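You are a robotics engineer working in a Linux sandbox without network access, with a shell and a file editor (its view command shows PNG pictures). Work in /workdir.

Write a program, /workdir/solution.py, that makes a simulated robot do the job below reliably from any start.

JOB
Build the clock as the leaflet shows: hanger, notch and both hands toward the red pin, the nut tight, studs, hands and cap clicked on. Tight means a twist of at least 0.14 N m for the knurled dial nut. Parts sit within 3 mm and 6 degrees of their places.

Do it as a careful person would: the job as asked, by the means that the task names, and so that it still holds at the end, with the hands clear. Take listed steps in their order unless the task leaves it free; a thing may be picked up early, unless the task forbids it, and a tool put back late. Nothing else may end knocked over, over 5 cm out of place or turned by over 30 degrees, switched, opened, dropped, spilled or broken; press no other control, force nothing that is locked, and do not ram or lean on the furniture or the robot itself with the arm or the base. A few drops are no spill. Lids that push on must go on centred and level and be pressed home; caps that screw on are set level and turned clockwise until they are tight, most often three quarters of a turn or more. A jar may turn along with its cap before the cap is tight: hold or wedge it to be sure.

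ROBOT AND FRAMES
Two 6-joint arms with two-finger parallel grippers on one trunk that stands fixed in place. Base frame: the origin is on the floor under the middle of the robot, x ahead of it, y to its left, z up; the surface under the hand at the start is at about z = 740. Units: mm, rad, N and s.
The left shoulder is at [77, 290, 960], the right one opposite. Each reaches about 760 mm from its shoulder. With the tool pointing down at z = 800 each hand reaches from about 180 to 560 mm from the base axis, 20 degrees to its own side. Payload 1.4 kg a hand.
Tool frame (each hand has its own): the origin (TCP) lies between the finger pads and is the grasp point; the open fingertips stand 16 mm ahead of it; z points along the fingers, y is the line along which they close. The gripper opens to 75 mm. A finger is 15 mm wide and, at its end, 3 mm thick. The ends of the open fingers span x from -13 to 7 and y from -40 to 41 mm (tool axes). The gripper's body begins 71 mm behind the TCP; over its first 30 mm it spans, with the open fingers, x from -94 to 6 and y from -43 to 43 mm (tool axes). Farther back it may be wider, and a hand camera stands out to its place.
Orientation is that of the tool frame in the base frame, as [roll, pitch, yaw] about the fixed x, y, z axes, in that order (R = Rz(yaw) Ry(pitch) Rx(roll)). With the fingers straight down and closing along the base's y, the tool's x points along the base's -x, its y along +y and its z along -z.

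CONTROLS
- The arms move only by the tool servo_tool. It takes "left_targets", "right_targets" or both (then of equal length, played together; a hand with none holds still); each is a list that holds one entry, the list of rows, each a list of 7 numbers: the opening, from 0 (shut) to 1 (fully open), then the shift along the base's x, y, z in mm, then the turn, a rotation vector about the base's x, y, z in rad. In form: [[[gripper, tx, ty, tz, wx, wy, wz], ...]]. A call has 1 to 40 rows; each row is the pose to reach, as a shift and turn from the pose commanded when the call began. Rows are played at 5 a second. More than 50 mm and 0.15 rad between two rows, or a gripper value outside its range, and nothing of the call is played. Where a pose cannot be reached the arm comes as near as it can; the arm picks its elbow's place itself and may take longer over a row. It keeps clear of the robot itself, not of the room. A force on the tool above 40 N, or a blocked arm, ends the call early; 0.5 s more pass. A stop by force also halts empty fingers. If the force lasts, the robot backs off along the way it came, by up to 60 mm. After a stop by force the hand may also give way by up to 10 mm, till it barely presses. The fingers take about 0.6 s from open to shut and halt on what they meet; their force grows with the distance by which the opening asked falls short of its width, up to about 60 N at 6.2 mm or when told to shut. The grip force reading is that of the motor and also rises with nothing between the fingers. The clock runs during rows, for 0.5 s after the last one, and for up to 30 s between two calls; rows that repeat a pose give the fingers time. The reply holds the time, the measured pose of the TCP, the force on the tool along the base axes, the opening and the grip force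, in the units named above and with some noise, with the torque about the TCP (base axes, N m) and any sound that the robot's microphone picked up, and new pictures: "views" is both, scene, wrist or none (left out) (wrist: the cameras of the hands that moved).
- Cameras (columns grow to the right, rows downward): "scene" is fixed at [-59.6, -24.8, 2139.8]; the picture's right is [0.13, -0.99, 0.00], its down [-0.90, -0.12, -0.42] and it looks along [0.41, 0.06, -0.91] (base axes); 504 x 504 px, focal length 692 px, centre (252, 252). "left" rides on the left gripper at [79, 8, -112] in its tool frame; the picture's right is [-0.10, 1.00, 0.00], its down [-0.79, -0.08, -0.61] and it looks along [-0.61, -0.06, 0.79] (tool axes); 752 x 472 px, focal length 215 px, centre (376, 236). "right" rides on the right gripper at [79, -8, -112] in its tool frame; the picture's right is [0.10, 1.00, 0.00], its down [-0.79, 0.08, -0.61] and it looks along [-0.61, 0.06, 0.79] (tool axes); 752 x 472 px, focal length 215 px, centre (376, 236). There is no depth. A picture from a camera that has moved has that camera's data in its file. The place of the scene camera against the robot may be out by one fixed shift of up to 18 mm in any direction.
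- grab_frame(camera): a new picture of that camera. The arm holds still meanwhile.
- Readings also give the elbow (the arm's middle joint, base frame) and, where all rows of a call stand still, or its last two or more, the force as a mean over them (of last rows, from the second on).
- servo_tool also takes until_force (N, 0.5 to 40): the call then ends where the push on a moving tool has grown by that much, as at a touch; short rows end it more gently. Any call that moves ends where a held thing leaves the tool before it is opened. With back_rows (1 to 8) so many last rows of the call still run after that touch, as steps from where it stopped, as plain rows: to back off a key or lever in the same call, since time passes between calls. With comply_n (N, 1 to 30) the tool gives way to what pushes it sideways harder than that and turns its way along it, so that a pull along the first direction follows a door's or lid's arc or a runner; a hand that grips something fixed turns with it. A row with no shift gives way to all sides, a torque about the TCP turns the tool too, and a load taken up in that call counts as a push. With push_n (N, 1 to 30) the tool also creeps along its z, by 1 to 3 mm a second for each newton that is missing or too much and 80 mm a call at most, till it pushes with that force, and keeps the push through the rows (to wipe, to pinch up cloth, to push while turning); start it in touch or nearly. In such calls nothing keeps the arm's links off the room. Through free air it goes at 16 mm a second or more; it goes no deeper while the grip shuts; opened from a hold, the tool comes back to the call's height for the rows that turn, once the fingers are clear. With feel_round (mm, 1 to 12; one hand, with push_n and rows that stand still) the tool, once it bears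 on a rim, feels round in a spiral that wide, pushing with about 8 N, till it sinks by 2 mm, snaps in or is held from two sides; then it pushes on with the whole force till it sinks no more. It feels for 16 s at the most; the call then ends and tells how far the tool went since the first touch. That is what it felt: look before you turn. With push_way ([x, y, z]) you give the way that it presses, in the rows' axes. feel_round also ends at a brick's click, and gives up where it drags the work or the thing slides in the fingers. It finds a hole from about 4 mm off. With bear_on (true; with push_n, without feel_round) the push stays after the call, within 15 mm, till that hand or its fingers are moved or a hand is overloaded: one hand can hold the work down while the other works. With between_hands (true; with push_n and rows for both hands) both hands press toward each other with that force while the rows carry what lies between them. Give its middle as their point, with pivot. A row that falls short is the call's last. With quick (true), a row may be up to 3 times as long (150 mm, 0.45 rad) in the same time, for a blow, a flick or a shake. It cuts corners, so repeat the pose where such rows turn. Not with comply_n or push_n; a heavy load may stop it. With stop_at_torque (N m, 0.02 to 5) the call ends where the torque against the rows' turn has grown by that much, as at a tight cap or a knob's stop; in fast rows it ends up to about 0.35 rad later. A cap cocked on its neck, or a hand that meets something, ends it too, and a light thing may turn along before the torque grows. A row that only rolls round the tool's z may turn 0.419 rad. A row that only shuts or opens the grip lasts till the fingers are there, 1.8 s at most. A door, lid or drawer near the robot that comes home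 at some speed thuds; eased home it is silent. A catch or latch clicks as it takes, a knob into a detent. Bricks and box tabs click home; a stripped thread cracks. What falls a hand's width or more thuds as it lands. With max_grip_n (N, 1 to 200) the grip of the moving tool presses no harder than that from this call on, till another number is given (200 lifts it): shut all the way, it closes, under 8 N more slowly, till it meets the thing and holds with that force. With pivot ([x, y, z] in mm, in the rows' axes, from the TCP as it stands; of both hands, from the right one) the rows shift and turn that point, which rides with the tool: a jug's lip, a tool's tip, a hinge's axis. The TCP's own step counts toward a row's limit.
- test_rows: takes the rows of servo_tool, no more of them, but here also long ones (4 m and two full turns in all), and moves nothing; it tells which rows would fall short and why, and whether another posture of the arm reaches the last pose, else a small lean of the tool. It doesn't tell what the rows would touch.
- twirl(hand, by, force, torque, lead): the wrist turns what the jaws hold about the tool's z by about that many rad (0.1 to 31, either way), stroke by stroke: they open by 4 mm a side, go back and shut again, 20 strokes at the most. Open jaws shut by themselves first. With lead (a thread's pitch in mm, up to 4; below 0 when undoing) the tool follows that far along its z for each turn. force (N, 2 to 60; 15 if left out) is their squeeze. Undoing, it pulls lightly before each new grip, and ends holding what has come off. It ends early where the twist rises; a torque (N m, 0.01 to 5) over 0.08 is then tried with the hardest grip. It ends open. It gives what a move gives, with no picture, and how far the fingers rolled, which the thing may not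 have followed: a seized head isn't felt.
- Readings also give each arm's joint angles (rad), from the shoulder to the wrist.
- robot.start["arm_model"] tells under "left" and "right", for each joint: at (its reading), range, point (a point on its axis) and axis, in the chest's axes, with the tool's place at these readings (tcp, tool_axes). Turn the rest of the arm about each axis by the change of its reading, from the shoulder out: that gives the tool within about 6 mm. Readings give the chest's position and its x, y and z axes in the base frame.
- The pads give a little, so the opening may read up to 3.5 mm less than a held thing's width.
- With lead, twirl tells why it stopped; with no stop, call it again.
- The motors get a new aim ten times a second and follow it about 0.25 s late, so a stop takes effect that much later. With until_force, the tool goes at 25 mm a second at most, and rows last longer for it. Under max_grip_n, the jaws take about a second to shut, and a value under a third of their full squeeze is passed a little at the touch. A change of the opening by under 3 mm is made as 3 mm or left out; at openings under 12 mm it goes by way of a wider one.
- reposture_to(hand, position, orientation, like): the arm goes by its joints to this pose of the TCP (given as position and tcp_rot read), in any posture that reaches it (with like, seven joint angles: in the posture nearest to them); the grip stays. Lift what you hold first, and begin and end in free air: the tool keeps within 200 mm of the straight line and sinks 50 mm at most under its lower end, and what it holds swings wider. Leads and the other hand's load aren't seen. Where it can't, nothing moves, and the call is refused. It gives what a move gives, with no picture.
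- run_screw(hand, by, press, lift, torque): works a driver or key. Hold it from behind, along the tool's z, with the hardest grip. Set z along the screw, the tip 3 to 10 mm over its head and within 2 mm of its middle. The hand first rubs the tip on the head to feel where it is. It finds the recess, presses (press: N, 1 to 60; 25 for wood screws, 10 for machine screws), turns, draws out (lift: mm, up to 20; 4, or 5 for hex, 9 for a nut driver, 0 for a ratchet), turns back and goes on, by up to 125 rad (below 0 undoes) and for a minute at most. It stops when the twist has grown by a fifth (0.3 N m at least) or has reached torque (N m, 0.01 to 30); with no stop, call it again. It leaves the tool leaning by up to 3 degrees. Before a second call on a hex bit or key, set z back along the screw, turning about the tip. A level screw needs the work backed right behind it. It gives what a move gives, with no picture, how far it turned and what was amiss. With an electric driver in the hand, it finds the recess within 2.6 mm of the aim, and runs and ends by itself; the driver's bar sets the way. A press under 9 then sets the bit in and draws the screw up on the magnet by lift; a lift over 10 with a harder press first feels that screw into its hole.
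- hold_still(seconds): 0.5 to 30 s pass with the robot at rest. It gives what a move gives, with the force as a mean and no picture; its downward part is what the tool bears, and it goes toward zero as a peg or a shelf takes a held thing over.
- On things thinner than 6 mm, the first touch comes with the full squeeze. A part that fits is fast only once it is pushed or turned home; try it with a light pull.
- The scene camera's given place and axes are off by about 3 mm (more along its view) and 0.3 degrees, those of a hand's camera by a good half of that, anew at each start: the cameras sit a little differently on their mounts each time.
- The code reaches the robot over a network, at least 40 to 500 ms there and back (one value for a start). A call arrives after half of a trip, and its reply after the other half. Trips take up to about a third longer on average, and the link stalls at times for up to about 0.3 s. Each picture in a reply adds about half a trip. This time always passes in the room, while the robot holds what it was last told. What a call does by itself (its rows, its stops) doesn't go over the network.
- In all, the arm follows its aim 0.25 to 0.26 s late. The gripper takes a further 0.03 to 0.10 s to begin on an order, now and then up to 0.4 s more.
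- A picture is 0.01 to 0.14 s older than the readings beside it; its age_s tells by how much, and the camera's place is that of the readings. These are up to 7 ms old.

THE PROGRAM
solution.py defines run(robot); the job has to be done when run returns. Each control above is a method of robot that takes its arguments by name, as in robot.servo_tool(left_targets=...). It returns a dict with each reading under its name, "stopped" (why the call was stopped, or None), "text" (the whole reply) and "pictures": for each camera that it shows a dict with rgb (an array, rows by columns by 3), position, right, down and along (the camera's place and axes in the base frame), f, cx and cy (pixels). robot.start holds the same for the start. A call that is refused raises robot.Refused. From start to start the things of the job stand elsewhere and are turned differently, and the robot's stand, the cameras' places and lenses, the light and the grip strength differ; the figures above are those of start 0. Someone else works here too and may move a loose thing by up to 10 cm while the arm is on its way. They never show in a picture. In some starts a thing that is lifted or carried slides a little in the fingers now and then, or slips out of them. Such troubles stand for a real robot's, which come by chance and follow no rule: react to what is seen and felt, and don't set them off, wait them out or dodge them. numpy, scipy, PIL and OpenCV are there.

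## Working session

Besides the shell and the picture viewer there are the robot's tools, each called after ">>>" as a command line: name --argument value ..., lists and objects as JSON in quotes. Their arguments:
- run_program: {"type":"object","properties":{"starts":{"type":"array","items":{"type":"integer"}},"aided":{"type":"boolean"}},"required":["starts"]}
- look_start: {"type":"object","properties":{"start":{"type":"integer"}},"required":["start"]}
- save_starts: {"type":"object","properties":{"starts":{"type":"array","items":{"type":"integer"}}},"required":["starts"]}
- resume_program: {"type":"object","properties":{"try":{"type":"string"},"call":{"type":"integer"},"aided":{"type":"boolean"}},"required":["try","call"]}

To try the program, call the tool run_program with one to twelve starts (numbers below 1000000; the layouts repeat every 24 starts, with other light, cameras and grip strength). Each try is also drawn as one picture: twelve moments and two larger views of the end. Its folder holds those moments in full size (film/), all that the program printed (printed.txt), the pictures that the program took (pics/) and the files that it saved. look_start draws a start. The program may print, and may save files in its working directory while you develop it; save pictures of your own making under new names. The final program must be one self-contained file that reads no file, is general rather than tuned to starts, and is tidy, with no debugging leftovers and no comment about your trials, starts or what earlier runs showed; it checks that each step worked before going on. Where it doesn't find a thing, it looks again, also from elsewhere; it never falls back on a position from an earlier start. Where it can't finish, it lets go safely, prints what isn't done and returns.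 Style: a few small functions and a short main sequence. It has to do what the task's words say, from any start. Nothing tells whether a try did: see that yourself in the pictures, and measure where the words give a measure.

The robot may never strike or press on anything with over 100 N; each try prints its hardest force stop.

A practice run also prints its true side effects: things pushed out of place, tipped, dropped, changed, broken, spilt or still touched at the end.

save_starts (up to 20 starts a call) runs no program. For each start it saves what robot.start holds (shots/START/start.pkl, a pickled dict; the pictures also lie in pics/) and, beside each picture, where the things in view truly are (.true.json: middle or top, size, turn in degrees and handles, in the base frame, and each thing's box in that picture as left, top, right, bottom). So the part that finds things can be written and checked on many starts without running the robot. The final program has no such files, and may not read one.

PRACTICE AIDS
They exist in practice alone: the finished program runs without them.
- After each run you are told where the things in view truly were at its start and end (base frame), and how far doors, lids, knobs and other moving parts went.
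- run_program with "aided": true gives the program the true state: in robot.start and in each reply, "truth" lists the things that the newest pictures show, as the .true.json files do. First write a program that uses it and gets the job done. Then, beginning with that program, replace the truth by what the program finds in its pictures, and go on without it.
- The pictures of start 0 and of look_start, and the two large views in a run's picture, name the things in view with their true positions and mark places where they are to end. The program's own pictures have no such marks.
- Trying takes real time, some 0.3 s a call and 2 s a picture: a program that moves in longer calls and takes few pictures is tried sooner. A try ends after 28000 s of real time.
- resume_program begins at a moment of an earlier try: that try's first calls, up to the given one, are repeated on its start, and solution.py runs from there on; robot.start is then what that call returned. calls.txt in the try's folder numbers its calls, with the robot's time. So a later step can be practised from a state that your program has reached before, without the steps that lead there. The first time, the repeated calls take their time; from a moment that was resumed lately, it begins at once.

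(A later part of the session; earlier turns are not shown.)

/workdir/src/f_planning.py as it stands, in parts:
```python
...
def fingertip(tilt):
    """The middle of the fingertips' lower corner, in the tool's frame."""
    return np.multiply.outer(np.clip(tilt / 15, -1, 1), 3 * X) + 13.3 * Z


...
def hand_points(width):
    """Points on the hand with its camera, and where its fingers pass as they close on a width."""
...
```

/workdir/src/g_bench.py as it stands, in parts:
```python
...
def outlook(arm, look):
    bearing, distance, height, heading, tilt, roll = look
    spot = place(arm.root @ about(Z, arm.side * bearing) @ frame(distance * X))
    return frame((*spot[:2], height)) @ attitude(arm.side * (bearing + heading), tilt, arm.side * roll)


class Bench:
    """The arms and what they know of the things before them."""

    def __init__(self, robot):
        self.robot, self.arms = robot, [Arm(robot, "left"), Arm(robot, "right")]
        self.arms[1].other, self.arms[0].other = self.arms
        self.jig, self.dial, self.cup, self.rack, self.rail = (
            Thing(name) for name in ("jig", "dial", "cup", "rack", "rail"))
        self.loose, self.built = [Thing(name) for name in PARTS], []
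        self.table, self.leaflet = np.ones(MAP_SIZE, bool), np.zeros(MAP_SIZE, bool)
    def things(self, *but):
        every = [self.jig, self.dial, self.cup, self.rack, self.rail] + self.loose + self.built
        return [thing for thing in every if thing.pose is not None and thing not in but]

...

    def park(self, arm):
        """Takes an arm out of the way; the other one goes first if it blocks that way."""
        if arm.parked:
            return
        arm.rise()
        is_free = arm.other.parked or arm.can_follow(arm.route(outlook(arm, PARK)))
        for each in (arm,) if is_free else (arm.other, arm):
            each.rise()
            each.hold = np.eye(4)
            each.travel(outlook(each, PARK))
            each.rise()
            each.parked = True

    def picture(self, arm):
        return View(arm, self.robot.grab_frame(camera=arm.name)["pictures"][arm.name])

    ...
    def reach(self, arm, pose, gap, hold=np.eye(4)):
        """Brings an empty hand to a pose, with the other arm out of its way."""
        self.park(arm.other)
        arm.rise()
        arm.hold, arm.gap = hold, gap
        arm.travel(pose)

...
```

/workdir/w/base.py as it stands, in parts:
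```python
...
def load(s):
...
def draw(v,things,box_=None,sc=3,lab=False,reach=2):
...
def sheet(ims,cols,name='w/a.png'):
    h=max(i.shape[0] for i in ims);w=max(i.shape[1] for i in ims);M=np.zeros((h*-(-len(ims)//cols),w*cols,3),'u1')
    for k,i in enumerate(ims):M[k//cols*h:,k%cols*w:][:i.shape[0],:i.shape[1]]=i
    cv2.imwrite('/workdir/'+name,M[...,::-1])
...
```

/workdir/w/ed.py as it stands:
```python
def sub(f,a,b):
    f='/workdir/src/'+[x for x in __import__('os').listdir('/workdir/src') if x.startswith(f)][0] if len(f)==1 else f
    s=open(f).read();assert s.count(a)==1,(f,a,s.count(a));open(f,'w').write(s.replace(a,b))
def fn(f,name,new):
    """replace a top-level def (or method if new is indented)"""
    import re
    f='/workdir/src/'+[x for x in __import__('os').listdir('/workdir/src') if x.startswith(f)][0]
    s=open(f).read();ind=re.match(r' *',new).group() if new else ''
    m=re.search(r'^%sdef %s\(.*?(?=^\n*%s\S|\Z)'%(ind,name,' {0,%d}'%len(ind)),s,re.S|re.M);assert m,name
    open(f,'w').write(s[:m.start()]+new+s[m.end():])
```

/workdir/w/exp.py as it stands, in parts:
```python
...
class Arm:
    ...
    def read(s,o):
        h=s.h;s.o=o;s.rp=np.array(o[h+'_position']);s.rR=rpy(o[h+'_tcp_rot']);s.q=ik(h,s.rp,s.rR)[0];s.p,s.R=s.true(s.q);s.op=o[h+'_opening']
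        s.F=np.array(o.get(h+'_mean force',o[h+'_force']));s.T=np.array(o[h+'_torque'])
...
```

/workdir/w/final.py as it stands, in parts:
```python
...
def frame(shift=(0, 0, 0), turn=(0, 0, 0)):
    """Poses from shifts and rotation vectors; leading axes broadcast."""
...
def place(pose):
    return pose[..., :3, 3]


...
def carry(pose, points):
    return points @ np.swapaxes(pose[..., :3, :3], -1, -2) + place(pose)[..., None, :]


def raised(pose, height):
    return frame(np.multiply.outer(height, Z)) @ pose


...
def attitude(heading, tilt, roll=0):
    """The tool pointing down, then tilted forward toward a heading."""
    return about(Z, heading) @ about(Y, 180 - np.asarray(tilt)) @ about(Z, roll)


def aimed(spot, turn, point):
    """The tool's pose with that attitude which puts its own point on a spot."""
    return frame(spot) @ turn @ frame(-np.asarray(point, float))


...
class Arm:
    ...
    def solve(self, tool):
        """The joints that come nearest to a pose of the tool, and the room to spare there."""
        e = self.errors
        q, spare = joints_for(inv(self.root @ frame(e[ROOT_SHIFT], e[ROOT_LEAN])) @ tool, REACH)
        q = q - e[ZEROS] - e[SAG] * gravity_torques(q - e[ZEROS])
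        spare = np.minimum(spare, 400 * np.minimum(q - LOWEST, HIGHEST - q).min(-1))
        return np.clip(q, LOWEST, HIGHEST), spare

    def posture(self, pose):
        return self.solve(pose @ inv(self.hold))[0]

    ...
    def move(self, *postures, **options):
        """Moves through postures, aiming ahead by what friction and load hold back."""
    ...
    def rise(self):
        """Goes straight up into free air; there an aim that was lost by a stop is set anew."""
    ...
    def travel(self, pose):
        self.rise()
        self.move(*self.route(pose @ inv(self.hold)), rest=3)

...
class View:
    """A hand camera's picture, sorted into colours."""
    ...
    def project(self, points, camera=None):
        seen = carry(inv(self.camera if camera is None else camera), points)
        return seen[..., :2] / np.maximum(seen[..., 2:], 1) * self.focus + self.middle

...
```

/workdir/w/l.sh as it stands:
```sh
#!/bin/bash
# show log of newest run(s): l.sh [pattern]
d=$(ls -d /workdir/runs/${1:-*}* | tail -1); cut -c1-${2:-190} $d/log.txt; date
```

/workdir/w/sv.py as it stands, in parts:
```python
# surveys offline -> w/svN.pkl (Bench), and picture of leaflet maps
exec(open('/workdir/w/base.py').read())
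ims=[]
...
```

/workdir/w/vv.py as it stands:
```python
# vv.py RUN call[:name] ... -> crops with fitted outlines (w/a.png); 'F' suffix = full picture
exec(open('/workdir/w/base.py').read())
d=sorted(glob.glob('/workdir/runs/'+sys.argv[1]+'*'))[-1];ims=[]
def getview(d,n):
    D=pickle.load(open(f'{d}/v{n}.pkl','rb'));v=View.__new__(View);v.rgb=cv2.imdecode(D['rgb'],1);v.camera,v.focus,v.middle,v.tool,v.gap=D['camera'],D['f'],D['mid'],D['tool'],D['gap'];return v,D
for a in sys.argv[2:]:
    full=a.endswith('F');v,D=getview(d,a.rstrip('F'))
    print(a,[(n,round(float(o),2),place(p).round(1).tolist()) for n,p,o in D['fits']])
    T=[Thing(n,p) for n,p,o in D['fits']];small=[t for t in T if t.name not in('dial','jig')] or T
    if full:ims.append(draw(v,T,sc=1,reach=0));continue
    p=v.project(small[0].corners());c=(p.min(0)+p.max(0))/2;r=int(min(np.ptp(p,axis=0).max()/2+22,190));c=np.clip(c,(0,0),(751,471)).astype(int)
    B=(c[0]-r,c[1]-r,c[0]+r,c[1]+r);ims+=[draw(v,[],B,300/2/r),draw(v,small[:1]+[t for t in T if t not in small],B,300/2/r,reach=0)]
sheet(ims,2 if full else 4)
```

>>> run_program --starts '[47]' --aided true

```text
start 47: the program ran to its end; ended at 408 s after 138 calls; force stops 0; side effects: none; picture: runs/089_start47/film.png
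truly, at the start (base frame, mm): clock movement middle [418.0, 145.0, 769.0], turned -5.0 degrees; poured dial middle [575.0, 385.0, 795.0], turned -125.0 degrees; rubber washer middle [468.0, 44.0, 741.0], turned 164.0 degrees; brass washer middle [373.0, 58.0, 741.0], turned -156.0 degrees; knurled dial nut middle [319.0, 206.0, 744.0], turned 64.0 degrees; hour stud middle [680.0, 125.0, 747.0], turned -116.0 degrees; hour stud middle [575.0, 77.0, 747.0], turned 145.0 degrees; hour stud middle [531.0, -36.0, 747.0], turned -117.0 degrees; hour stud middle [569.0, 38.0, 747.0], turned 60.0 degrees; short hour hand middle [279.0, 472.0, 744.0], turned -16.0 degrees; long minute hand middle [501.0, 286.0, 744.0], turned -165.0 degrees; centre cap middle [390.0, 3.0, 745.0], turned -59.0 degrees
truly, at the end (base frame, mm): clock movement middle [418.0, 145.0, 769.0], turned -5.0 degrees; poured dial middle [575.0, 385.0, 795.0], turned -125.0 degrees; rubber washer middle [468.0, 44.0, 741.0], turned 164.0 degrees; brass washer middle [373.0, 58.0, 741.0], turned -156.0 degrees; knurled dial nut middle [319.0, 206.0, 744.0], turned 64.0 degrees; hour stud middle [680.0, 125.0, 747.0], turned -116.0 degrees; hour stud middle [575.0, 77.0, 747.0], turned 145.0 degrees; hour stud middle [531.0, -36.0, 747.0], turned -117.0 degrees; hour stud middle [569.0, 38.0, 747.0], turned 60.0 degrees; short hour hand middle [279.0, 472.0, 744.0], turned -16.0 degrees; long minute hand middle [501.0, 286.0, 744.0], turned -165.0 degrees; centre cap middle [390.0, 3.0, 745.0], turned -59.0 degrees
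the fingers don't get down to the stud
the fingers don't get down to the stud
the fingers don't get down to the stud
END at step 1 of 15 calls 138 time 407.7 real 274
```

```bash
cd /workdir && w/l.sh 089 200 | sed 's/  */ /g'; ls runs/089*/; python3 w/vv.py 089 $(grep still runs/089*/log.txt | awk '{printf "%sF ", $1}') | cut -c1-200
```

```text
===== 0 finding the parts call 0 time 0 real 0
3 can_follow True [ 252.8 -529.8 970. ] h-50 t-0 r0
 jig [522.6 147.1 740. ] yaw -0.1 lean 0
 dial [578.2 382.8 792. ] yaw -35.1 lean 0
 cup [578. 383. 740.] yaw -35.0 lean 0
 rack [567.9 -93.7 740. ] yaw 0.0 lean 0
 rail [457.3 -43.5 740. ] yaw -0.0 lean 0
 movement [419.5 131.4 740. ] yaw 85.4 lean 0
 minute hand [495.4 315. 740. ] yaw -74.9 lean 0
 hour hand [275.5 451.8 740. ] yaw 73.5 lean 0
 rubber washer [470.7 41.1 740. ] yaw 0.0 lean 0
 nut [320.8 203.5 740. ] yaw 0.0 lean 0
 brass washer [375.7 55.1 740. ] yaw 0.0 lean 0
 cap [392.6 0.2 740. ] yaw 0.0 lean 0
 stud [533.7 -38.9 740. ] yaw 0.0 lean 0
 stud [571.2 34.8 740. ] yaw 0.0 lean 0
 stud [683.2 121.7 740. ] yaw 0.0 lean 0
 stud [577.7 73.7 740. ] yaw 0.0 lean 0
 missing []
===== 1 making room call 72 time 156.60 real 127
72 pick right stud [577.7 73.7 740. ] lean 0 [574.6 65.1 759.6] h70 t55 r0
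74 still True [575.1 75. 740.2] yaw 0.00 TRUE [575.0, 77.0, 747.0] yaw 145.0 tilt 0
76 sink r [-3.3 2.5 15.2] F [-5.6, -5.0, 6.1]
76 search stud [575.1 75. 740.2]
86 found [577.7 74.1 740. ] lean 0 TRUE [575.0, 77.0, 747.0] yaw 145.0 tilt 0
## the fingers don't get down to the stud
86 pick right stud [577.7 74.1 740. ] lean 0 [575.8 66. 760.3] h86 t49 r-8
89 still True [578.3 72.5 739.5] yaw 0.00 TRUE [575.0, 77.0, 747.0] yaw 145.0 tilt 0
91 sink r [3.6 2.8 9.3] F [0.3, 0.2, 0.0]
91 search stud [578.3 72.5 739.5]
111 found [577.8 74. 740. ] lean 0 TRUE [575.0, 77.0, 747.0] yaw 145.0 tilt 0
## the fingers don't get down to the stud
111 pick right stud [577.8 74. 740. ] lean 0 [575.9 65.9 760.3] h86 t49 r-8
114 still True [577.6 73.2 739.7] yaw 0.00 TRUE [575.0, 77.0, 747.0] yaw 145.0 tilt 0
116 sink r [-0.5 3.7 6.7] F [-4.6, -1.6, 2.1]
116 search stud [577.6 73.2 739.7]
137 found [577.8 74.2 740. ] lean 0 TRUE [575.0, 77.0, 747.0] yaw 145.0 tilt 0
## the fingers don't get down to the stud
## END at step 1 of 15 calls 138 time 407.70 real 274
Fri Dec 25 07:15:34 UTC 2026
calls.txt
ck1.pkl
film
film.png
log.txt
pics
printed.txt
solution.py
times.txt
v101.pkl
v104.pkl
v114.pkl
v120.pkl
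v126.pkl
v129.pkl
v74.pkl
v80.pkl
v86.pkl
v89.pkl
v95.pkl
74F [('stud', 0.68, [575.3, 75.7, 740.0])]
89F [('stud', 0.78, [578.2, 71.4, 740.0])]
114F [('stud', 0.8, [577.5, 72.6, 740.0])]
```

View /workdir/w/a.png

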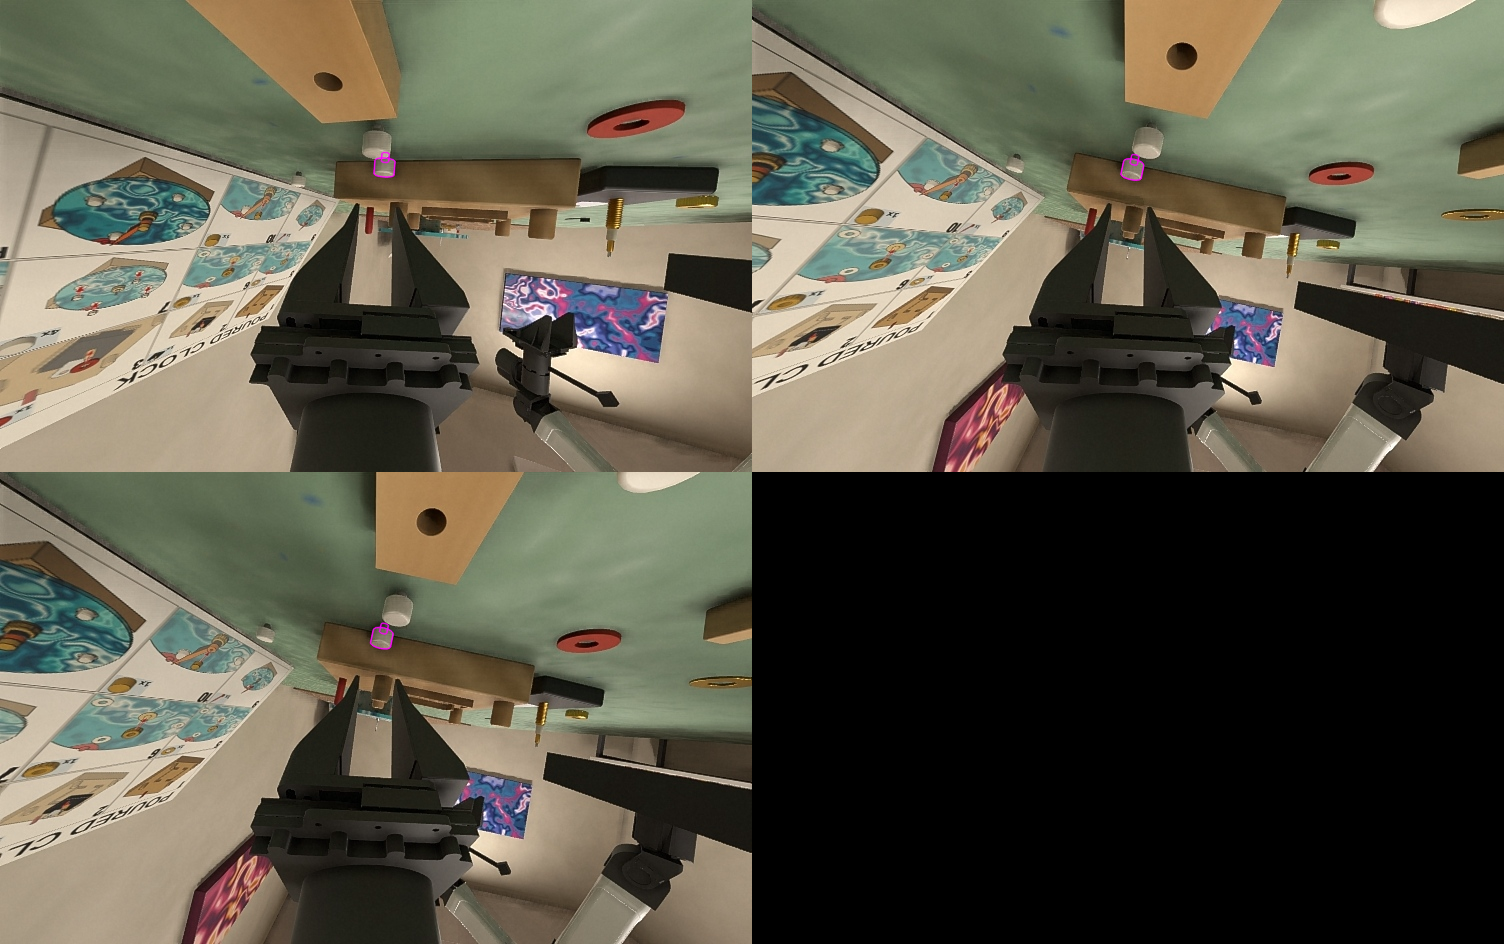

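```bash
cd /workdir; cat w/base.py | head -40
```

```text
import os;os.environ['OPENBLAS_NUM_THREADS']='1';os.environ['OMP_NUM_THREADS']='1'
import sys,pickle,json,glob,time
for f in sorted(glob.glob('/workdir/src/*.py')):exec(compile(open(f).read(),f,'exec'))
np.set_printoptions(precision=2,suppress=True,linewidth=200)
SURVEYS={int(p.split('start')[1].split('/')[0]):p for p in sorted(glob.glob('/workdir/runs/04[23]_*/survey.pkl'))}
def raw(s):
    st,L=pickle.load(open(SURVEYS[s],'rb'))
    for l in L:l['rgb']=cv2.imdecode(l['pic']['rgb'],1)
    T={(t['name'],tuple(t['centre'])):t for o in [st]+L for t in o['truth']}
    return st,L,list(T.values())
def load(s):
    st,L,T=raw(s)
    class Rb:start=st
    A={h:Arm(Rb,h) for h in('left','right')};W=[]
    for h,a in A.items():
        View(a,{**st['pictures'][h],'rgb':cv2.imread(SURVEYS[s].replace('survey.pkl',f'pics/000_{h}.png'))[...,::-1].copy()})
    for l in L:
        a=A[l['h']];a.q,a.slack,a.opening=l['q'],l['slack'],l['op'];W.append(View(a,{**l['pic'],'rgb':l['rgb']}))
    return list(A.values()),W,T
PAL=np.full((1024,3),(90,60,90),'u1')
for k_,c_ in dict(table=(60,140,60),teal=(0,160,200),wood=(160,110,60),grey=(170,170,170),white=(255,255,255),black=(0,0,0),brass=(220,200,0),orange=(255,120,0),red=(255,0,0)).items():PAL[np.arange(1024)&LABEL[k_]>0]=c_
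PAL[LABEL['grey']|LABEL['black']]=70;PAL[1]=(200,0,200)
def draw(v,things,box_=None,sc=3,lab=False,reach=2):
    im=PAL[v.labels] if lab else v.rgb
    x0,y0,x1,y1=box_ or (0,0,752,472);im=cv2.copyMakeBorder(im,200,200,200,200,0)[y0+200:y1+200,x0+200:x1+200]
    im=cv2.resize(im,None,fx=sc,fy=sc,interpolation=cv2.INTER_NEAREST if lab else cv2.INTER_CUBIC)
    P=lambda p:tuple((((p-(x0,y0)+.5)*sc-.5)*8).clip(-1e5,1e5).astype(int).tolist())
    for t in things:
        for _,c in t.pieces:
            px=v.project(carry(t.pose,c));cv2.polylines(im,[np.array([P(p) for p in px[hull_of(px)]])],True,(255,0,255),1,cv2.LINE_AA,3)
        if reach:
          for p in edges(v,t,reach)[2]:
            if not np.isnan(p[0]):cv2.circle(im,P(p),12,(255,255,0),-1,cv2.LINE_AA,3)
    return im
def sheet(ims,cols,name='w/a.png'):
    h=max(i.shape[0] for i in ims);w=max(i.shape[1] for i in ims);M=np.zeros((h*-(-len(ims)//cols),w*cols,3),'u1')
    for k,i in enumerate(ims):M[k//cols*h:,k%cols*w:][:i.shape[0],:i.shape[1]]=i
    cv2.imwrite('/workdir/'+name,M[...,::-1])
def crop(v,t,n=160,**k):
    p=v.project(t.corners());c=(p.min(0)+p.max(0))/2;r=int(min(np.ptp(p,axis=0).max()/2+6,150));c=np.clip(c,(0,0),(751,471)).astype(int)
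```

```bash
cd /workdir && cat > w/cfg.py <<'E'
until=1;tries=1;resume='089_start47/ck1.pkl';gaps=1
def extra(M,b,R,log):
    import numpy as np,pickle,cv2
    from numpy.linalg import inv
    L,Rt=b.arms
    stud=min([t for t in b.loose if t.name=='stud'],key=lambda t:np.linalg.norm(M.place(t.pose)-(577,74,740)))
    tops=b.tops(b.things(stud))
    T=M.frame((575.8,66,760.3))@M.attitude(90,50,0)
    b.reach(Rt,M.raised(T,16),24.8)
    out=[]
    def shot(tag):
        v=b.picture(L);out.append((tag,v.rgb,v.camera,v.focus,v.middle,Rt.tool,Rt.opening))
    for hd,spot in ((-30,(560,-40,770)),(-10,(570,30,770))):
        tools=M.aimed(np.array(spot,float),M.attitude(hd,np.arange(25,50,5)),(55,0,135))
        k=np.minimum(L.solve(tools)[1],15).argmax();log('look',hd,M.place(tools[k]),L.solve(tools)[1])
        try:
            L.hold=np.eye(4);L.gap=75;L.travel(tools[k]);shot('hi%d'%hd)
            for h in (10,4,-2):
                Rt.move(Rt.posture(M.raised(T,h)),step=3,rest=4);log(h,M.place(Rt.tool),Rt.reply['right_force'],Rt.reply['right_torque']);shot('h%d_%d'%(h,hd))
            Rt.move(Rt.posture(M.raised(T,16)),step=3)
        except M.Trouble as e:log(e)
    pickle.dump(out,open('shots.pkl','wb'))
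E
```

```text
(no output)
```

>>> resume_program --try "089_start47" --call 72 --aided true

```text
start 47: the program ran to its end; ended at 188 s after 12 calls; force stops 0; side effects: none; picture: runs/090_start47/film.png
truly, at the start (base frame, mm): clock movement middle [418.0, 145.0, 769.0], turned -5.0 degrees; poured dial middle [575.0, 385.0, 795.0], turned -125.0 degrees; rubber washer middle [468.0, 44.0, 741.0], turned 164.0 degrees; brass washer middle [373.0, 58.0, 741.0], turned -156.0 degrees; knurled dial nut middle [319.0, 206.0, 744.0], turned 64.0 degrees; hour stud middle [680.0, 125.0, 747.0], turned -116.0 degrees; hour stud middle [575.0, 77.0, 747.0], turned 145.0 degrees; hour stud middle [531.0, -36.0, 747.0], turned -117.0 degrees; hour stud middle [569.0, 38.0, 747.0], turned 60.0 degrees; short hour hand middle [279.0, 472.0, 744.0], turned -16.0 degrees; long minute hand middle [501.0, 286.0, 744.0], turned -165.0 degrees; centre cap middle [390.0, 3.0, 745.0], turned -59.0 degrees
truly, at the end (base frame, mm): clock movement middle [418.0, 145.0, 769.0], turned -5.0 degrees; poured dial middle [575.0, 385.0, 795.0], turned -125.0 degrees; rubber washer middle [468.0, 44.0, 741.0], turned 164.0 degrees; brass washer middle [373.0, 58.0, 741.0], turned -156.0 degrees; knurled dial nut middle [319.0, 206.0, 744.0], turned 64.0 degrees; hour stud middle [680.0, 125.0, 747.0], turned -116.0 degrees; hour stud middle [575.0, 77.0, 747.0], turned 145.0 degrees; hour stud middle [531.0, -36.0, 747.0], turned -117.0 degrees; hour stud middle [569.0, 38.0, 747.0], turned 60.0 degrees; short hour hand middle [279.0, 472.0, 744.0], turned -16.0 degrees; long minute hand middle [501.0, 286.0, 744.0], turned -165.0 degrees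; centre cap middle [390.0, 3.0, 745.0], turned -59.0 degrees
END at step 1 of 15 calls 84 time 187.8 real 15
```

```bash
cd /workdir && w/l.sh 090 330; cat > w/tmp.py <<'E'
exec(open('/workdir/w/base.py').read())
S=pickle.load(open(sorted(glob.glob('/workdir/runs/090*'))[-1]+'/shots.pkl','rb'));ims=[]
for tag,rgb,cam,f,mid,tool,gap in S:
    v=View.__new__(View);v.rgb,v.camera,v.focus,v.middle=rgb,cam,f,mid
    im=draw(v,[],(0,0,752,300),1,reach=0)
    for p in v.project(carry(tool,hand_points(13.8))):cv2.circle(im,tuple(int(x) for x in p.clip(-99,999)),1,(255,0,255),-1)
    cv2.putText(im,tag,(5,20),0,.6,(255,255,0),2);ims.append(im)
sheet(ims,2)
E
python3 w/tmp.py
```

```text
look -30 [532.  -23.8 912.1] [-43.3  -9.9  23.8  57.5  91. ]
   !! 74 None None left hand out of reach, approached as far as the arm can: row 25 (row 25: the arm would meet the other arm; short by 27.0 mm and 0.052 rad) [0.447, 0.791, 0.0, 1.004, 0.798, 1.66, 0.016] [0.466, 1.36, 0.0, 0.592, 0.698, 0.808, -0.86]
the left arm stopped: out of reach
look -10 [538.1  35.6 912.1] [-20.6  10.9  42.6  74.3 105.8]
   !! 76 None None left hand out of reach, approached as far as the arm can: row 3 (row 3: the arm would meet the other arm; short by 5.0 mm and 0.017 rad) [0.471, 0.757, 0.0, 1.065, 0.761, 1.756, 0.099] [0.468, 1.36, 0.0, 0.592, 0.698, 0.808, -0.86]
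the left arm stopped: out of reach
   !! 78 None None right hand out of reach, approached as far as the arm can: row 2 (row 2: the arm would meet the other arm; short by 7.0 mm and 0.0 rad) [0.469, 0.756, 0.0, 1.061, 0.766, 1.759, 0.096] [0.468, 1.344, 0.0, 0.6, 0.74, 0.824, -0.86]
   !! 79 None None right hand out of reach, approached as far as the arm can: row 1 (row 1: the arm would meet the other arm; short by 12.0 mm and 0.0 rad) [0.469, 0.756, 0.0, 1.061, 0.766, 1.759, 0.096] [0.468, 1.346, 0.0, 0.599, 0.742, 0.824, -0.859]
80     can_follow True [252.8 529.8 970. ] h50 t-0 r-0
## END at step 1 of 15 calls 84 time 187.80 real 15
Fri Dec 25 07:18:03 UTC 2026Traceback (most recent call last):
  File "/workdir/w/tmp.py", line 8, in <module>
    sheet(ims,2)
    ~~~~~^^^^^^^
  File "<string>", line 36, in sheet
ValueError: max() iterable argument is empty
```

View /workdir/w/a.png

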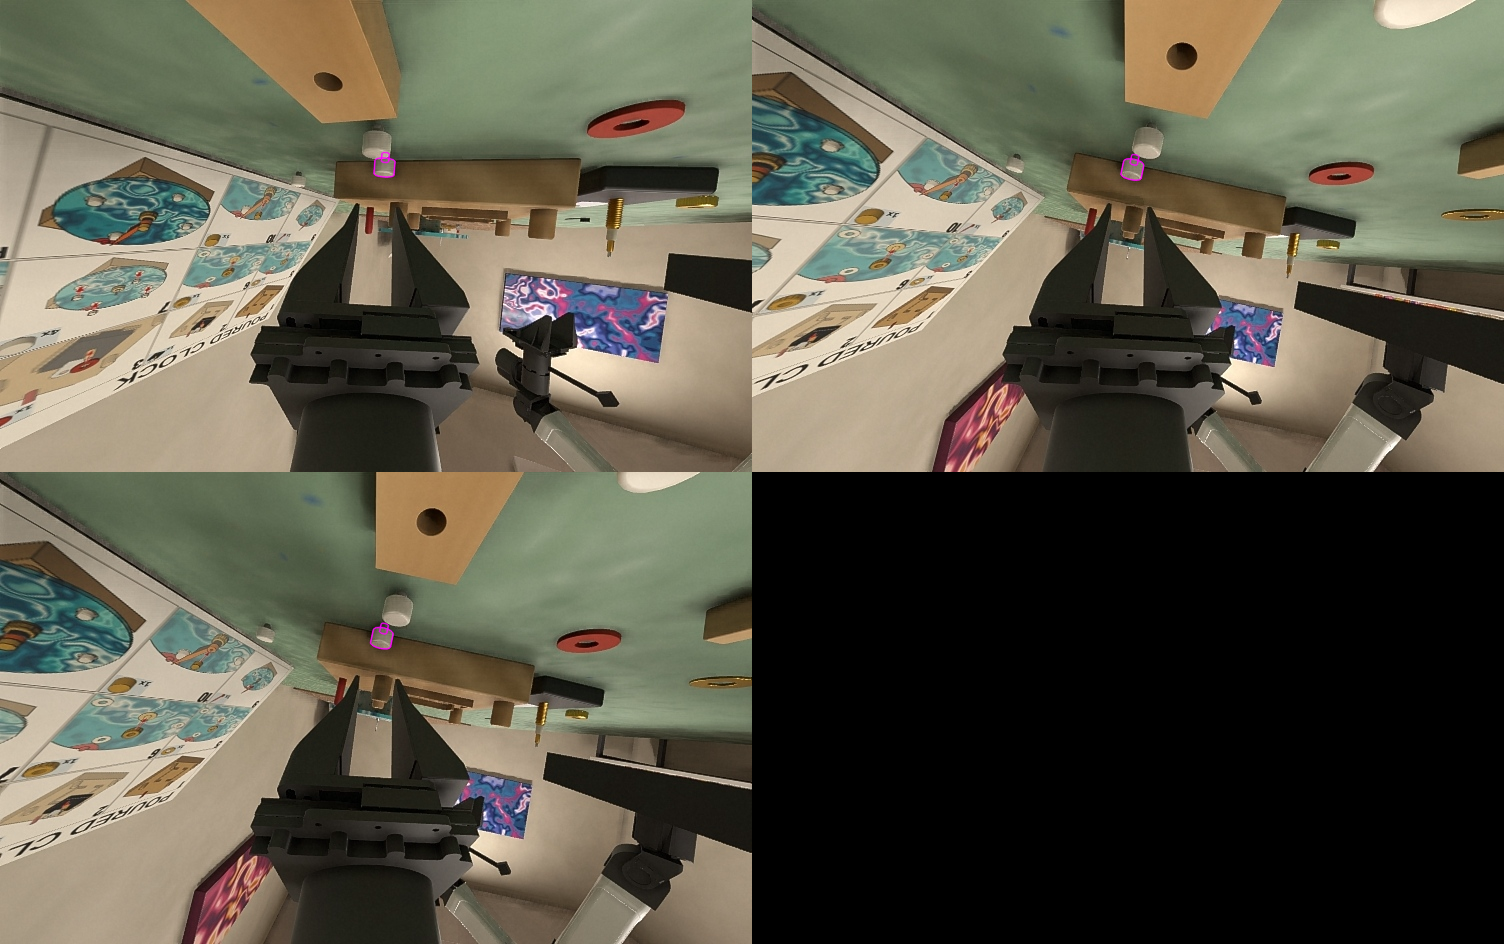

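```bash
cd /workdir && cat > w/cfg.py <<'E'
until=1;tries=1;resume='089_start47/ck1.pkl';gaps=1
def extra(M,b,R,log):
    import numpy as np,pickle,cv2
    from numpy.linalg import inv
    L,Rt=b.arms
    out=[]
    def shot(tag):
        v=b.picture(L);out.append((tag,v.rgb,v.camera,v.focus,v.middle,Rt.tool,Rt.opening))
    b.park(Rt);L.rise();L.hold=np.eye(4);L.gap=75;L.travel(M.frame((440,-10,800))@M.attitude(-45,30))
    for hd,t,y in ((90,50,74),(90,45,74),(70,55,74),(90,50,68)):
        T=M.aimed(np.array((577.7,y,753.7)),M.attitude(hd,t),M.fingertip(t));log('try',hd,t,y,M.place(T),'cam',M.place(T@Rt.eye()))
        try:
            Rt.hold=np.eye(4);Rt.gap=24.8;Rt.travel(M.raised(T,25))
            for h in (16,10,4,-2):
                Rt.move(Rt.posture(M.raised(T,h)),step=3,rest=4);log(h,M.place(Rt.tool)-M.place(T),Rt.reply['right_force'],Rt.reply['right_torque'],'dq',(Rt.aim-Rt.q)*1000)
            shot('%d %d %d'%(hd,t,y))
            Rt.move(Rt.posture(M.raised(T,25)),step=5)
        except M.Trouble as e:log(e)
    pickle.dump(out,open('shots.pkl','wb'))
E
sed -i 's/090\*/091*/' w/tmp.py
```

```text
(no output)
```

>>> resume_program --try "089_start47" --call 72 --aided true

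```text
start 47: the program ran to its end; ended at 204 s after 19 calls; force stops 0; side effects: none; picture: runs/091_start47/film.png
truly, at the start (base frame, mm): clock movement middle [418.0, 145.0, 769.0], turned -5.0 degrees; poured dial middle [575.0, 385.0, 795.0], turned -125.0 degrees; rubber washer middle [468.0, 44.0, 741.0], turned 164.0 degrees; brass washer middle [373.0, 58.0, 741.0], turned -156.0 degrees; knurled dial nut middle [319.0, 206.0, 744.0], turned 64.0 degrees; hour stud middle [680.0, 125.0, 747.0], turned -116.0 degrees; hour stud middle [575.0, 77.0, 747.0], turned 145.0 degrees; hour stud middle [531.0, -36.0, 747.0], turned -117.0 degrees; hour stud middle [569.0, 38.0, 747.0], turned 60.0 degrees; short hour hand middle [279.0, 472.0, 744.0], turned -16.0 degrees; long minute hand middle [501.0, 286.0, 744.0], turned -165.0 degrees; centre cap middle [390.0, 3.0, 745.0], turned -59.0 degrees
truly, at the end (base frame, mm): poured dial middle [575.0, 385.0, 795.0], turned -125.0 degrees; brass washer middle [373.0, 58.0, 741.0], turned -156.0 degrees; knurled dial nut middle [319.0, 206.0, 744.0], turned 64.0 degrees; hour stud middle [680.0, 125.0, 747.0], turned -116.0 degrees; hour stud middle [575.0, 77.0, 747.0], turned 145.0 degrees; hour stud middle [531.0, -36.0, 747.0], turned -117.0 degrees; short hour hand middle [279.0, 472.0, 744.0], turned -16.0 degrees; long minute hand middle [501.0, 286.0, 744.0], turned -165.0 degrees; centre cap middle [390.0, 3.0, 745.0], turned -59.0 degrees; leaflet middle [822.0, 95.0, 873.0], turned -89.0 degrees
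the left arm stopped: out of reach
END at step 1 of 15 calls 91 time 204.0 real 31
```

```bash
cd /workdir && w/l.sh 091 250 | sed 's/  */ /g'; python3 w/tmp.py
```

```text
try 90 50 74 [577.7 65.7 764.5] cam [586. -71.1 776.8]
 !! 75 None None right hand out of reach, approached as far as the arm can: row 33 (row 33: the arm would meet the other arm; short by 9.0 mm and 0.0 rad) [0.681, 0.716, 0.0, 1.641, 0.279, 1.508, -0.141] [0.482, 1.311, 0.0, 0.6, 0.738, 0.801, -0.85
the right arm stopped: out of reach
try 90 45 74 [577.7 66.7 765.2] cam [586. -68.5 789.3]
 !! 78 None None right hand out of reach, approached as far as the arm can: row 10 (row 10: the arm would meet the other arm; short by 9.0 mm and 0.0 rad) [0.682, 0.719, 0.0, 1.641, 0.286, 1.497, -0.145] [0.504, 1.265, 0.0, 0.592, 0.846, 0.876, -0.
the right arm stopped: out of reach
try 70 55 74 [574.6 65.4 763.8] cam [535.4 -66.5 764. ]
 !! 81 None None right hand out of reach, approached as far as the arm can: row 8 (row 8: the arm would meet the other arm; short by 6.0 mm and 0.0 rad) [0.689, 0.719, 0.0, 1.641, 0.274, 1.497, -0.154] [0.504, 1.016, 0.0, 0.981, 0.33, 0.986, -0.435
the right arm stopped: out of reach
try 90 50 68 [577.7 59.7 764.5] cam [586. -77.1 776.8]
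 !! 82 None None right hand out of reach, approached as far as the arm can: row 1 (row 1: the arm would meet the other arm; short by 4.0 mm and 0.017 rad) [0.689, 0.719, 0.0, 1.641, 0.274, 1.497, -0.154] [0.504, 1.016, 0.0, 0.984, 0.328, 0.986, -0.
the right arm stopped: out of reach
 !! 83 None None left hand out of reach, approached as far as the arm can: row 1 (row 1: the arm would meet the other arm; short by 12.0 mm and 0.0 rad) [0.688, 0.719, 0.0, 1.641, 0.274, 1.497, -0.154] [0.504, 1.016, 0.0, 0.984, 0.328, 0.986, -0.43
 !! 86 None None left hand out of reach, approached as far as the arm can: row 2 (row 2: the arm would meet the other arm; short by 8.0 mm and 0.0 rad) [0.679, 0.703, 0.0, 1.628, 0.305, 1.501, -0.152] [0.506, 1.007, 0.0, 0.955, 0.372, 0.99, -0.431]
 !! 87 None None left hand out of reach, approached as far as the arm can: row 1 (row 1: the arm would meet the other arm; short by 11.0 mm and 0.0 rad) [0.679, 0.703, 0.0, 1.628, 0.305, 1.501, -0.152] [0.506, 1.007, 0.0, 0.955, 0.372, 0.99, -0.431
## the left arm stopped: out of reach
 !! 88 None None left hand out of reach, approached as far as the arm can: row 1 (row 1: the arm would meet the other arm; short by 11.0 mm and 0.0 rad) [0.679, 0.703, 0.0, 1.628, 0.305, 1.501, -0.152] [0.506, 1.007, 0.0, 0.955, 0.372, 0.99, -0.431
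 !! 89 None None left hand out of reach, approached as far as the arm can: row 1 (row 1: the arm would meet the other arm; short by 11.0 mm and 0.0 rad) [0.679, 0.703, 0.0, 1.628, 0.305, 1.501, -0.152] [0.506, 1.007, 0.0, 0.955, 0.372, 0.99, -0.431
90 can_follow True [ 252.8 -529.8 970. ] h-50 t-0 r-0
## END at step 1 of 15 calls 91 time 204.00 real 31
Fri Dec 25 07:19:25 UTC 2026Traceback (most recent call last):
  File "/workdir/w/tmp.py", line 8, in <module>
    sheet(ims,2)
    ~~~~~^^^^^^^
  File "<string>", line 36, in sheet
ValueError: max() iterable argument is empty
```

```bash
cd /workdir && python3 - <<'E'
import sys;sys.path.insert(0,'w')
from ed import *
fn('g','park','''    def park(self, arm):
        """Takes an arm out of the way; the other one goes first if it blocks that way."""
        try:
            withdraw(arm)
        except Trouble:
            withdraw(arm.other)
            withdraw(arm)
''')
sub('g','''class Bench:
''','''def withdraw(arm):
    if not arm.parked:
        arm.rise()
        arm.hold = np.eye(4)
        arm.travel(outlook(arm, PARK))
        arm.rise()
        arm.parked = True


class Bench:
''')
E
sed -i 's/L.travel(M.frame((440,-10,800))@M.attitude(-45,30))/L.travel(M.frame((385,10,800))@M.attitude(-45,30))/' w/cfg.py; sed -i 's/091\*/092*/' w/tmp.py
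```

```text
(no output)
```

>>> resume_program --try "089_start47" --call 72 --aided true

```text
start 47: the program ran to its end; ended at 253 s after 37 calls; force stops 0; side effects: none; picture: runs/092_start47/film.png
truly, at the start (base frame, mm): clock movement middle [418.0, 145.0, 769.0], turned -5.0 degrees; poured dial middle [575.0, 385.0, 795.0], turned -125.0 degrees; rubber washer middle [468.0, 44.0, 741.0], turned 164.0 degrees; brass washer middle [373.0, 58.0, 741.0], turned -156.0 degrees; knurled dial nut middle [319.0, 206.0, 744.0], turned 64.0 degrees; hour stud middle [680.0, 125.0, 747.0], turned -116.0 degrees; hour stud middle [575.0, 77.0, 747.0], turned 145.0 degrees; hour stud middle [531.0, -36.0, 747.0], turned -117.0 degrees; hour stud middle [569.0, 38.0, 747.0], turned 60.0 degrees; short hour hand middle [279.0, 472.0, 744.0], turned -16.0 degrees; long minute hand middle [501.0, 286.0, 744.0], turned -165.0 degrees; centre cap middle [390.0, 3.0, 745.0], turned -59.0 degrees
truly, at the end (base frame, mm): clock movement middle [418.0, 145.0, 769.0], turned -5.0 degrees; poured dial middle [575.0, 385.0, 795.0], turned -125.0 degrees; rubber washer middle [468.0, 44.0, 741.0], turned 164.0 degrees; brass washer middle [373.0, 58.0, 741.0], turned -156.0 degrees; knurled dial nut middle [319.0, 206.0, 744.0], turned 64.0 degrees; hour stud middle [680.0, 125.0, 747.0], turned -116.0 degrees; hour stud middle [576.0, 78.0, 747.0], turned 145.0 degrees; hour stud middle [531.0, -36.0, 747.0], turned -117.0 degrees; hour stud middle [569.0, 38.0, 747.0], turned 60.0 degrees; short hour hand middle [279.0, 472.0, 744.0], turned -16.0 degrees; long minute hand middle [501.0, 286.0, 744.0], turned -165.0 degrees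; centre cap middle [390.0, 3.0, 745.0], turned -59.0 degrees
END at step 1 of 15 calls 109 time 253.4 real 73
```

```bash
cd /workdir && w/l.sh 092 200 | sed 's/  */ /g'; python3 w/tmp.py
```

```text
try 90 50 74 [577.7 65.7 764.5] cam [586. -71.1 776.8]
16 [-19.7 -8.1 17.9] [-1.7, -0.6, 1.0] [0.01, -0.02, 0.0] dq [ 0.4 10.8 -3.1 -3.1 -0.8 4.5]
10 [-19.4 -8. 11.1] [-0.4, -0.5, 2.1] [0.0, 0.03, 0.01] dq [ 0.6 7.7 -1. -2.3 -1. 5.1]
4 [-20. -7.9 5.2] [-2.8, -0.3, -0.1] [0.01, 0.02, 0.0] dq [-0.1 11.6 -8.9 0.9 0.7 3. ]
-2 [-19.4 -7.6 -0.6] [0.3, 0.1, 0.0] [0.03, 0.03, 0.0] dq [ 0.4 12.4 -11.9 7.1 0.5 2.2]
try 90 45 74 [577.7 66.7 765.2] cam [586. -68.5 789.3]
16 [-31.4 -15.4 11. ] [-2.0, -1.9, 0.7] [0.04, 0.03, 0.0] dq [ 0.8 6.8 -4.5 -1.9 -4.2 0.2]
10 [-31. -15.1 7.8] [0.4, -0.3, 0.4] [-0.05, 0.05, -0.01] dq [ 0.5 20.1 -22.8 8.9 -3.1 -1.1]
4 [-30.8 -14.8 1.8] [-0.5, -0.3, 0.8] [0.02, 0.04, 0.0] dq [ 0.2 15.2 -13.9 3.1 -4.2 0.1]
-2 [-31.2 -14.7 -5.1] [-2.7, -0.8, 0.5] [-0.01, 0.07, 0.03] dq [-0.3 9.9 -7.3 -2.1 -3. 0.2]
try 70 55 74 [574.6 65.4 763.8] cam [535.4 -66.5 764. ]
16 [-2.3 0.2 14.8] [-1.7, -1.0, 0.6] [-0.01, 0.04, 0.01] dq [ 1.3 8.1 2. -9. -5.3 3.8]
10 [-2.4 0.1 12.8] [-3.2, -2.1, 2.3] [-0.07, 0.04, -0.01] dq [ 1.4 18.1 -2.6 -14.8 -3.9 2.2]
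4 [-3.3 2.1 12.1] [-4.5, -3.5, 4.1] [0.0, 0.02, 0.03] dq [ 4. 23.4 2.6 -28.6 -20.9 0.2]
-2 [-3.7 2.9 11.6] [-6.7, -4.7, 6.2] [-0.01, 0.0, 0.07] dq [ 5.3 32.2 4. -46.8 -26.4 -0.3]
try 90 50 68 [577.7 59.7 764.5] cam [586. -77.1 776.8]
16 [-17.4 -8.8 15.3] [-2.3, -1.2, 0.7] [-0.01, 0.0, 0.0] dq [ -0.8 11.4 -12.6 3.4 4.3 3.6]
10 [-16.6 -8.4 11.6] [-0.5, -1.0, 1.0] [0.0, 0.02, 0.02] dq [-0.2 8.9 0.4 -6.7 3.2 6.5]
4 [-16.9 -8.5 6.3] [-0.3, 0.5, 1.9] [0.0, 0.01, 0.0] dq [ -0.3 18. -16.6 2.9 4.1 6. ]
-2 [-17.1 -8.6 -1. ] [-0.6, 0.3, 0.8] [-0.05, -0.03, 0.02] dq [ -0.7 18.2 -23.2 9.3 3.8 4.1]
## END at step 1 of 15 calls 109 time 253.40 real 73
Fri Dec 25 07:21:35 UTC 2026
```

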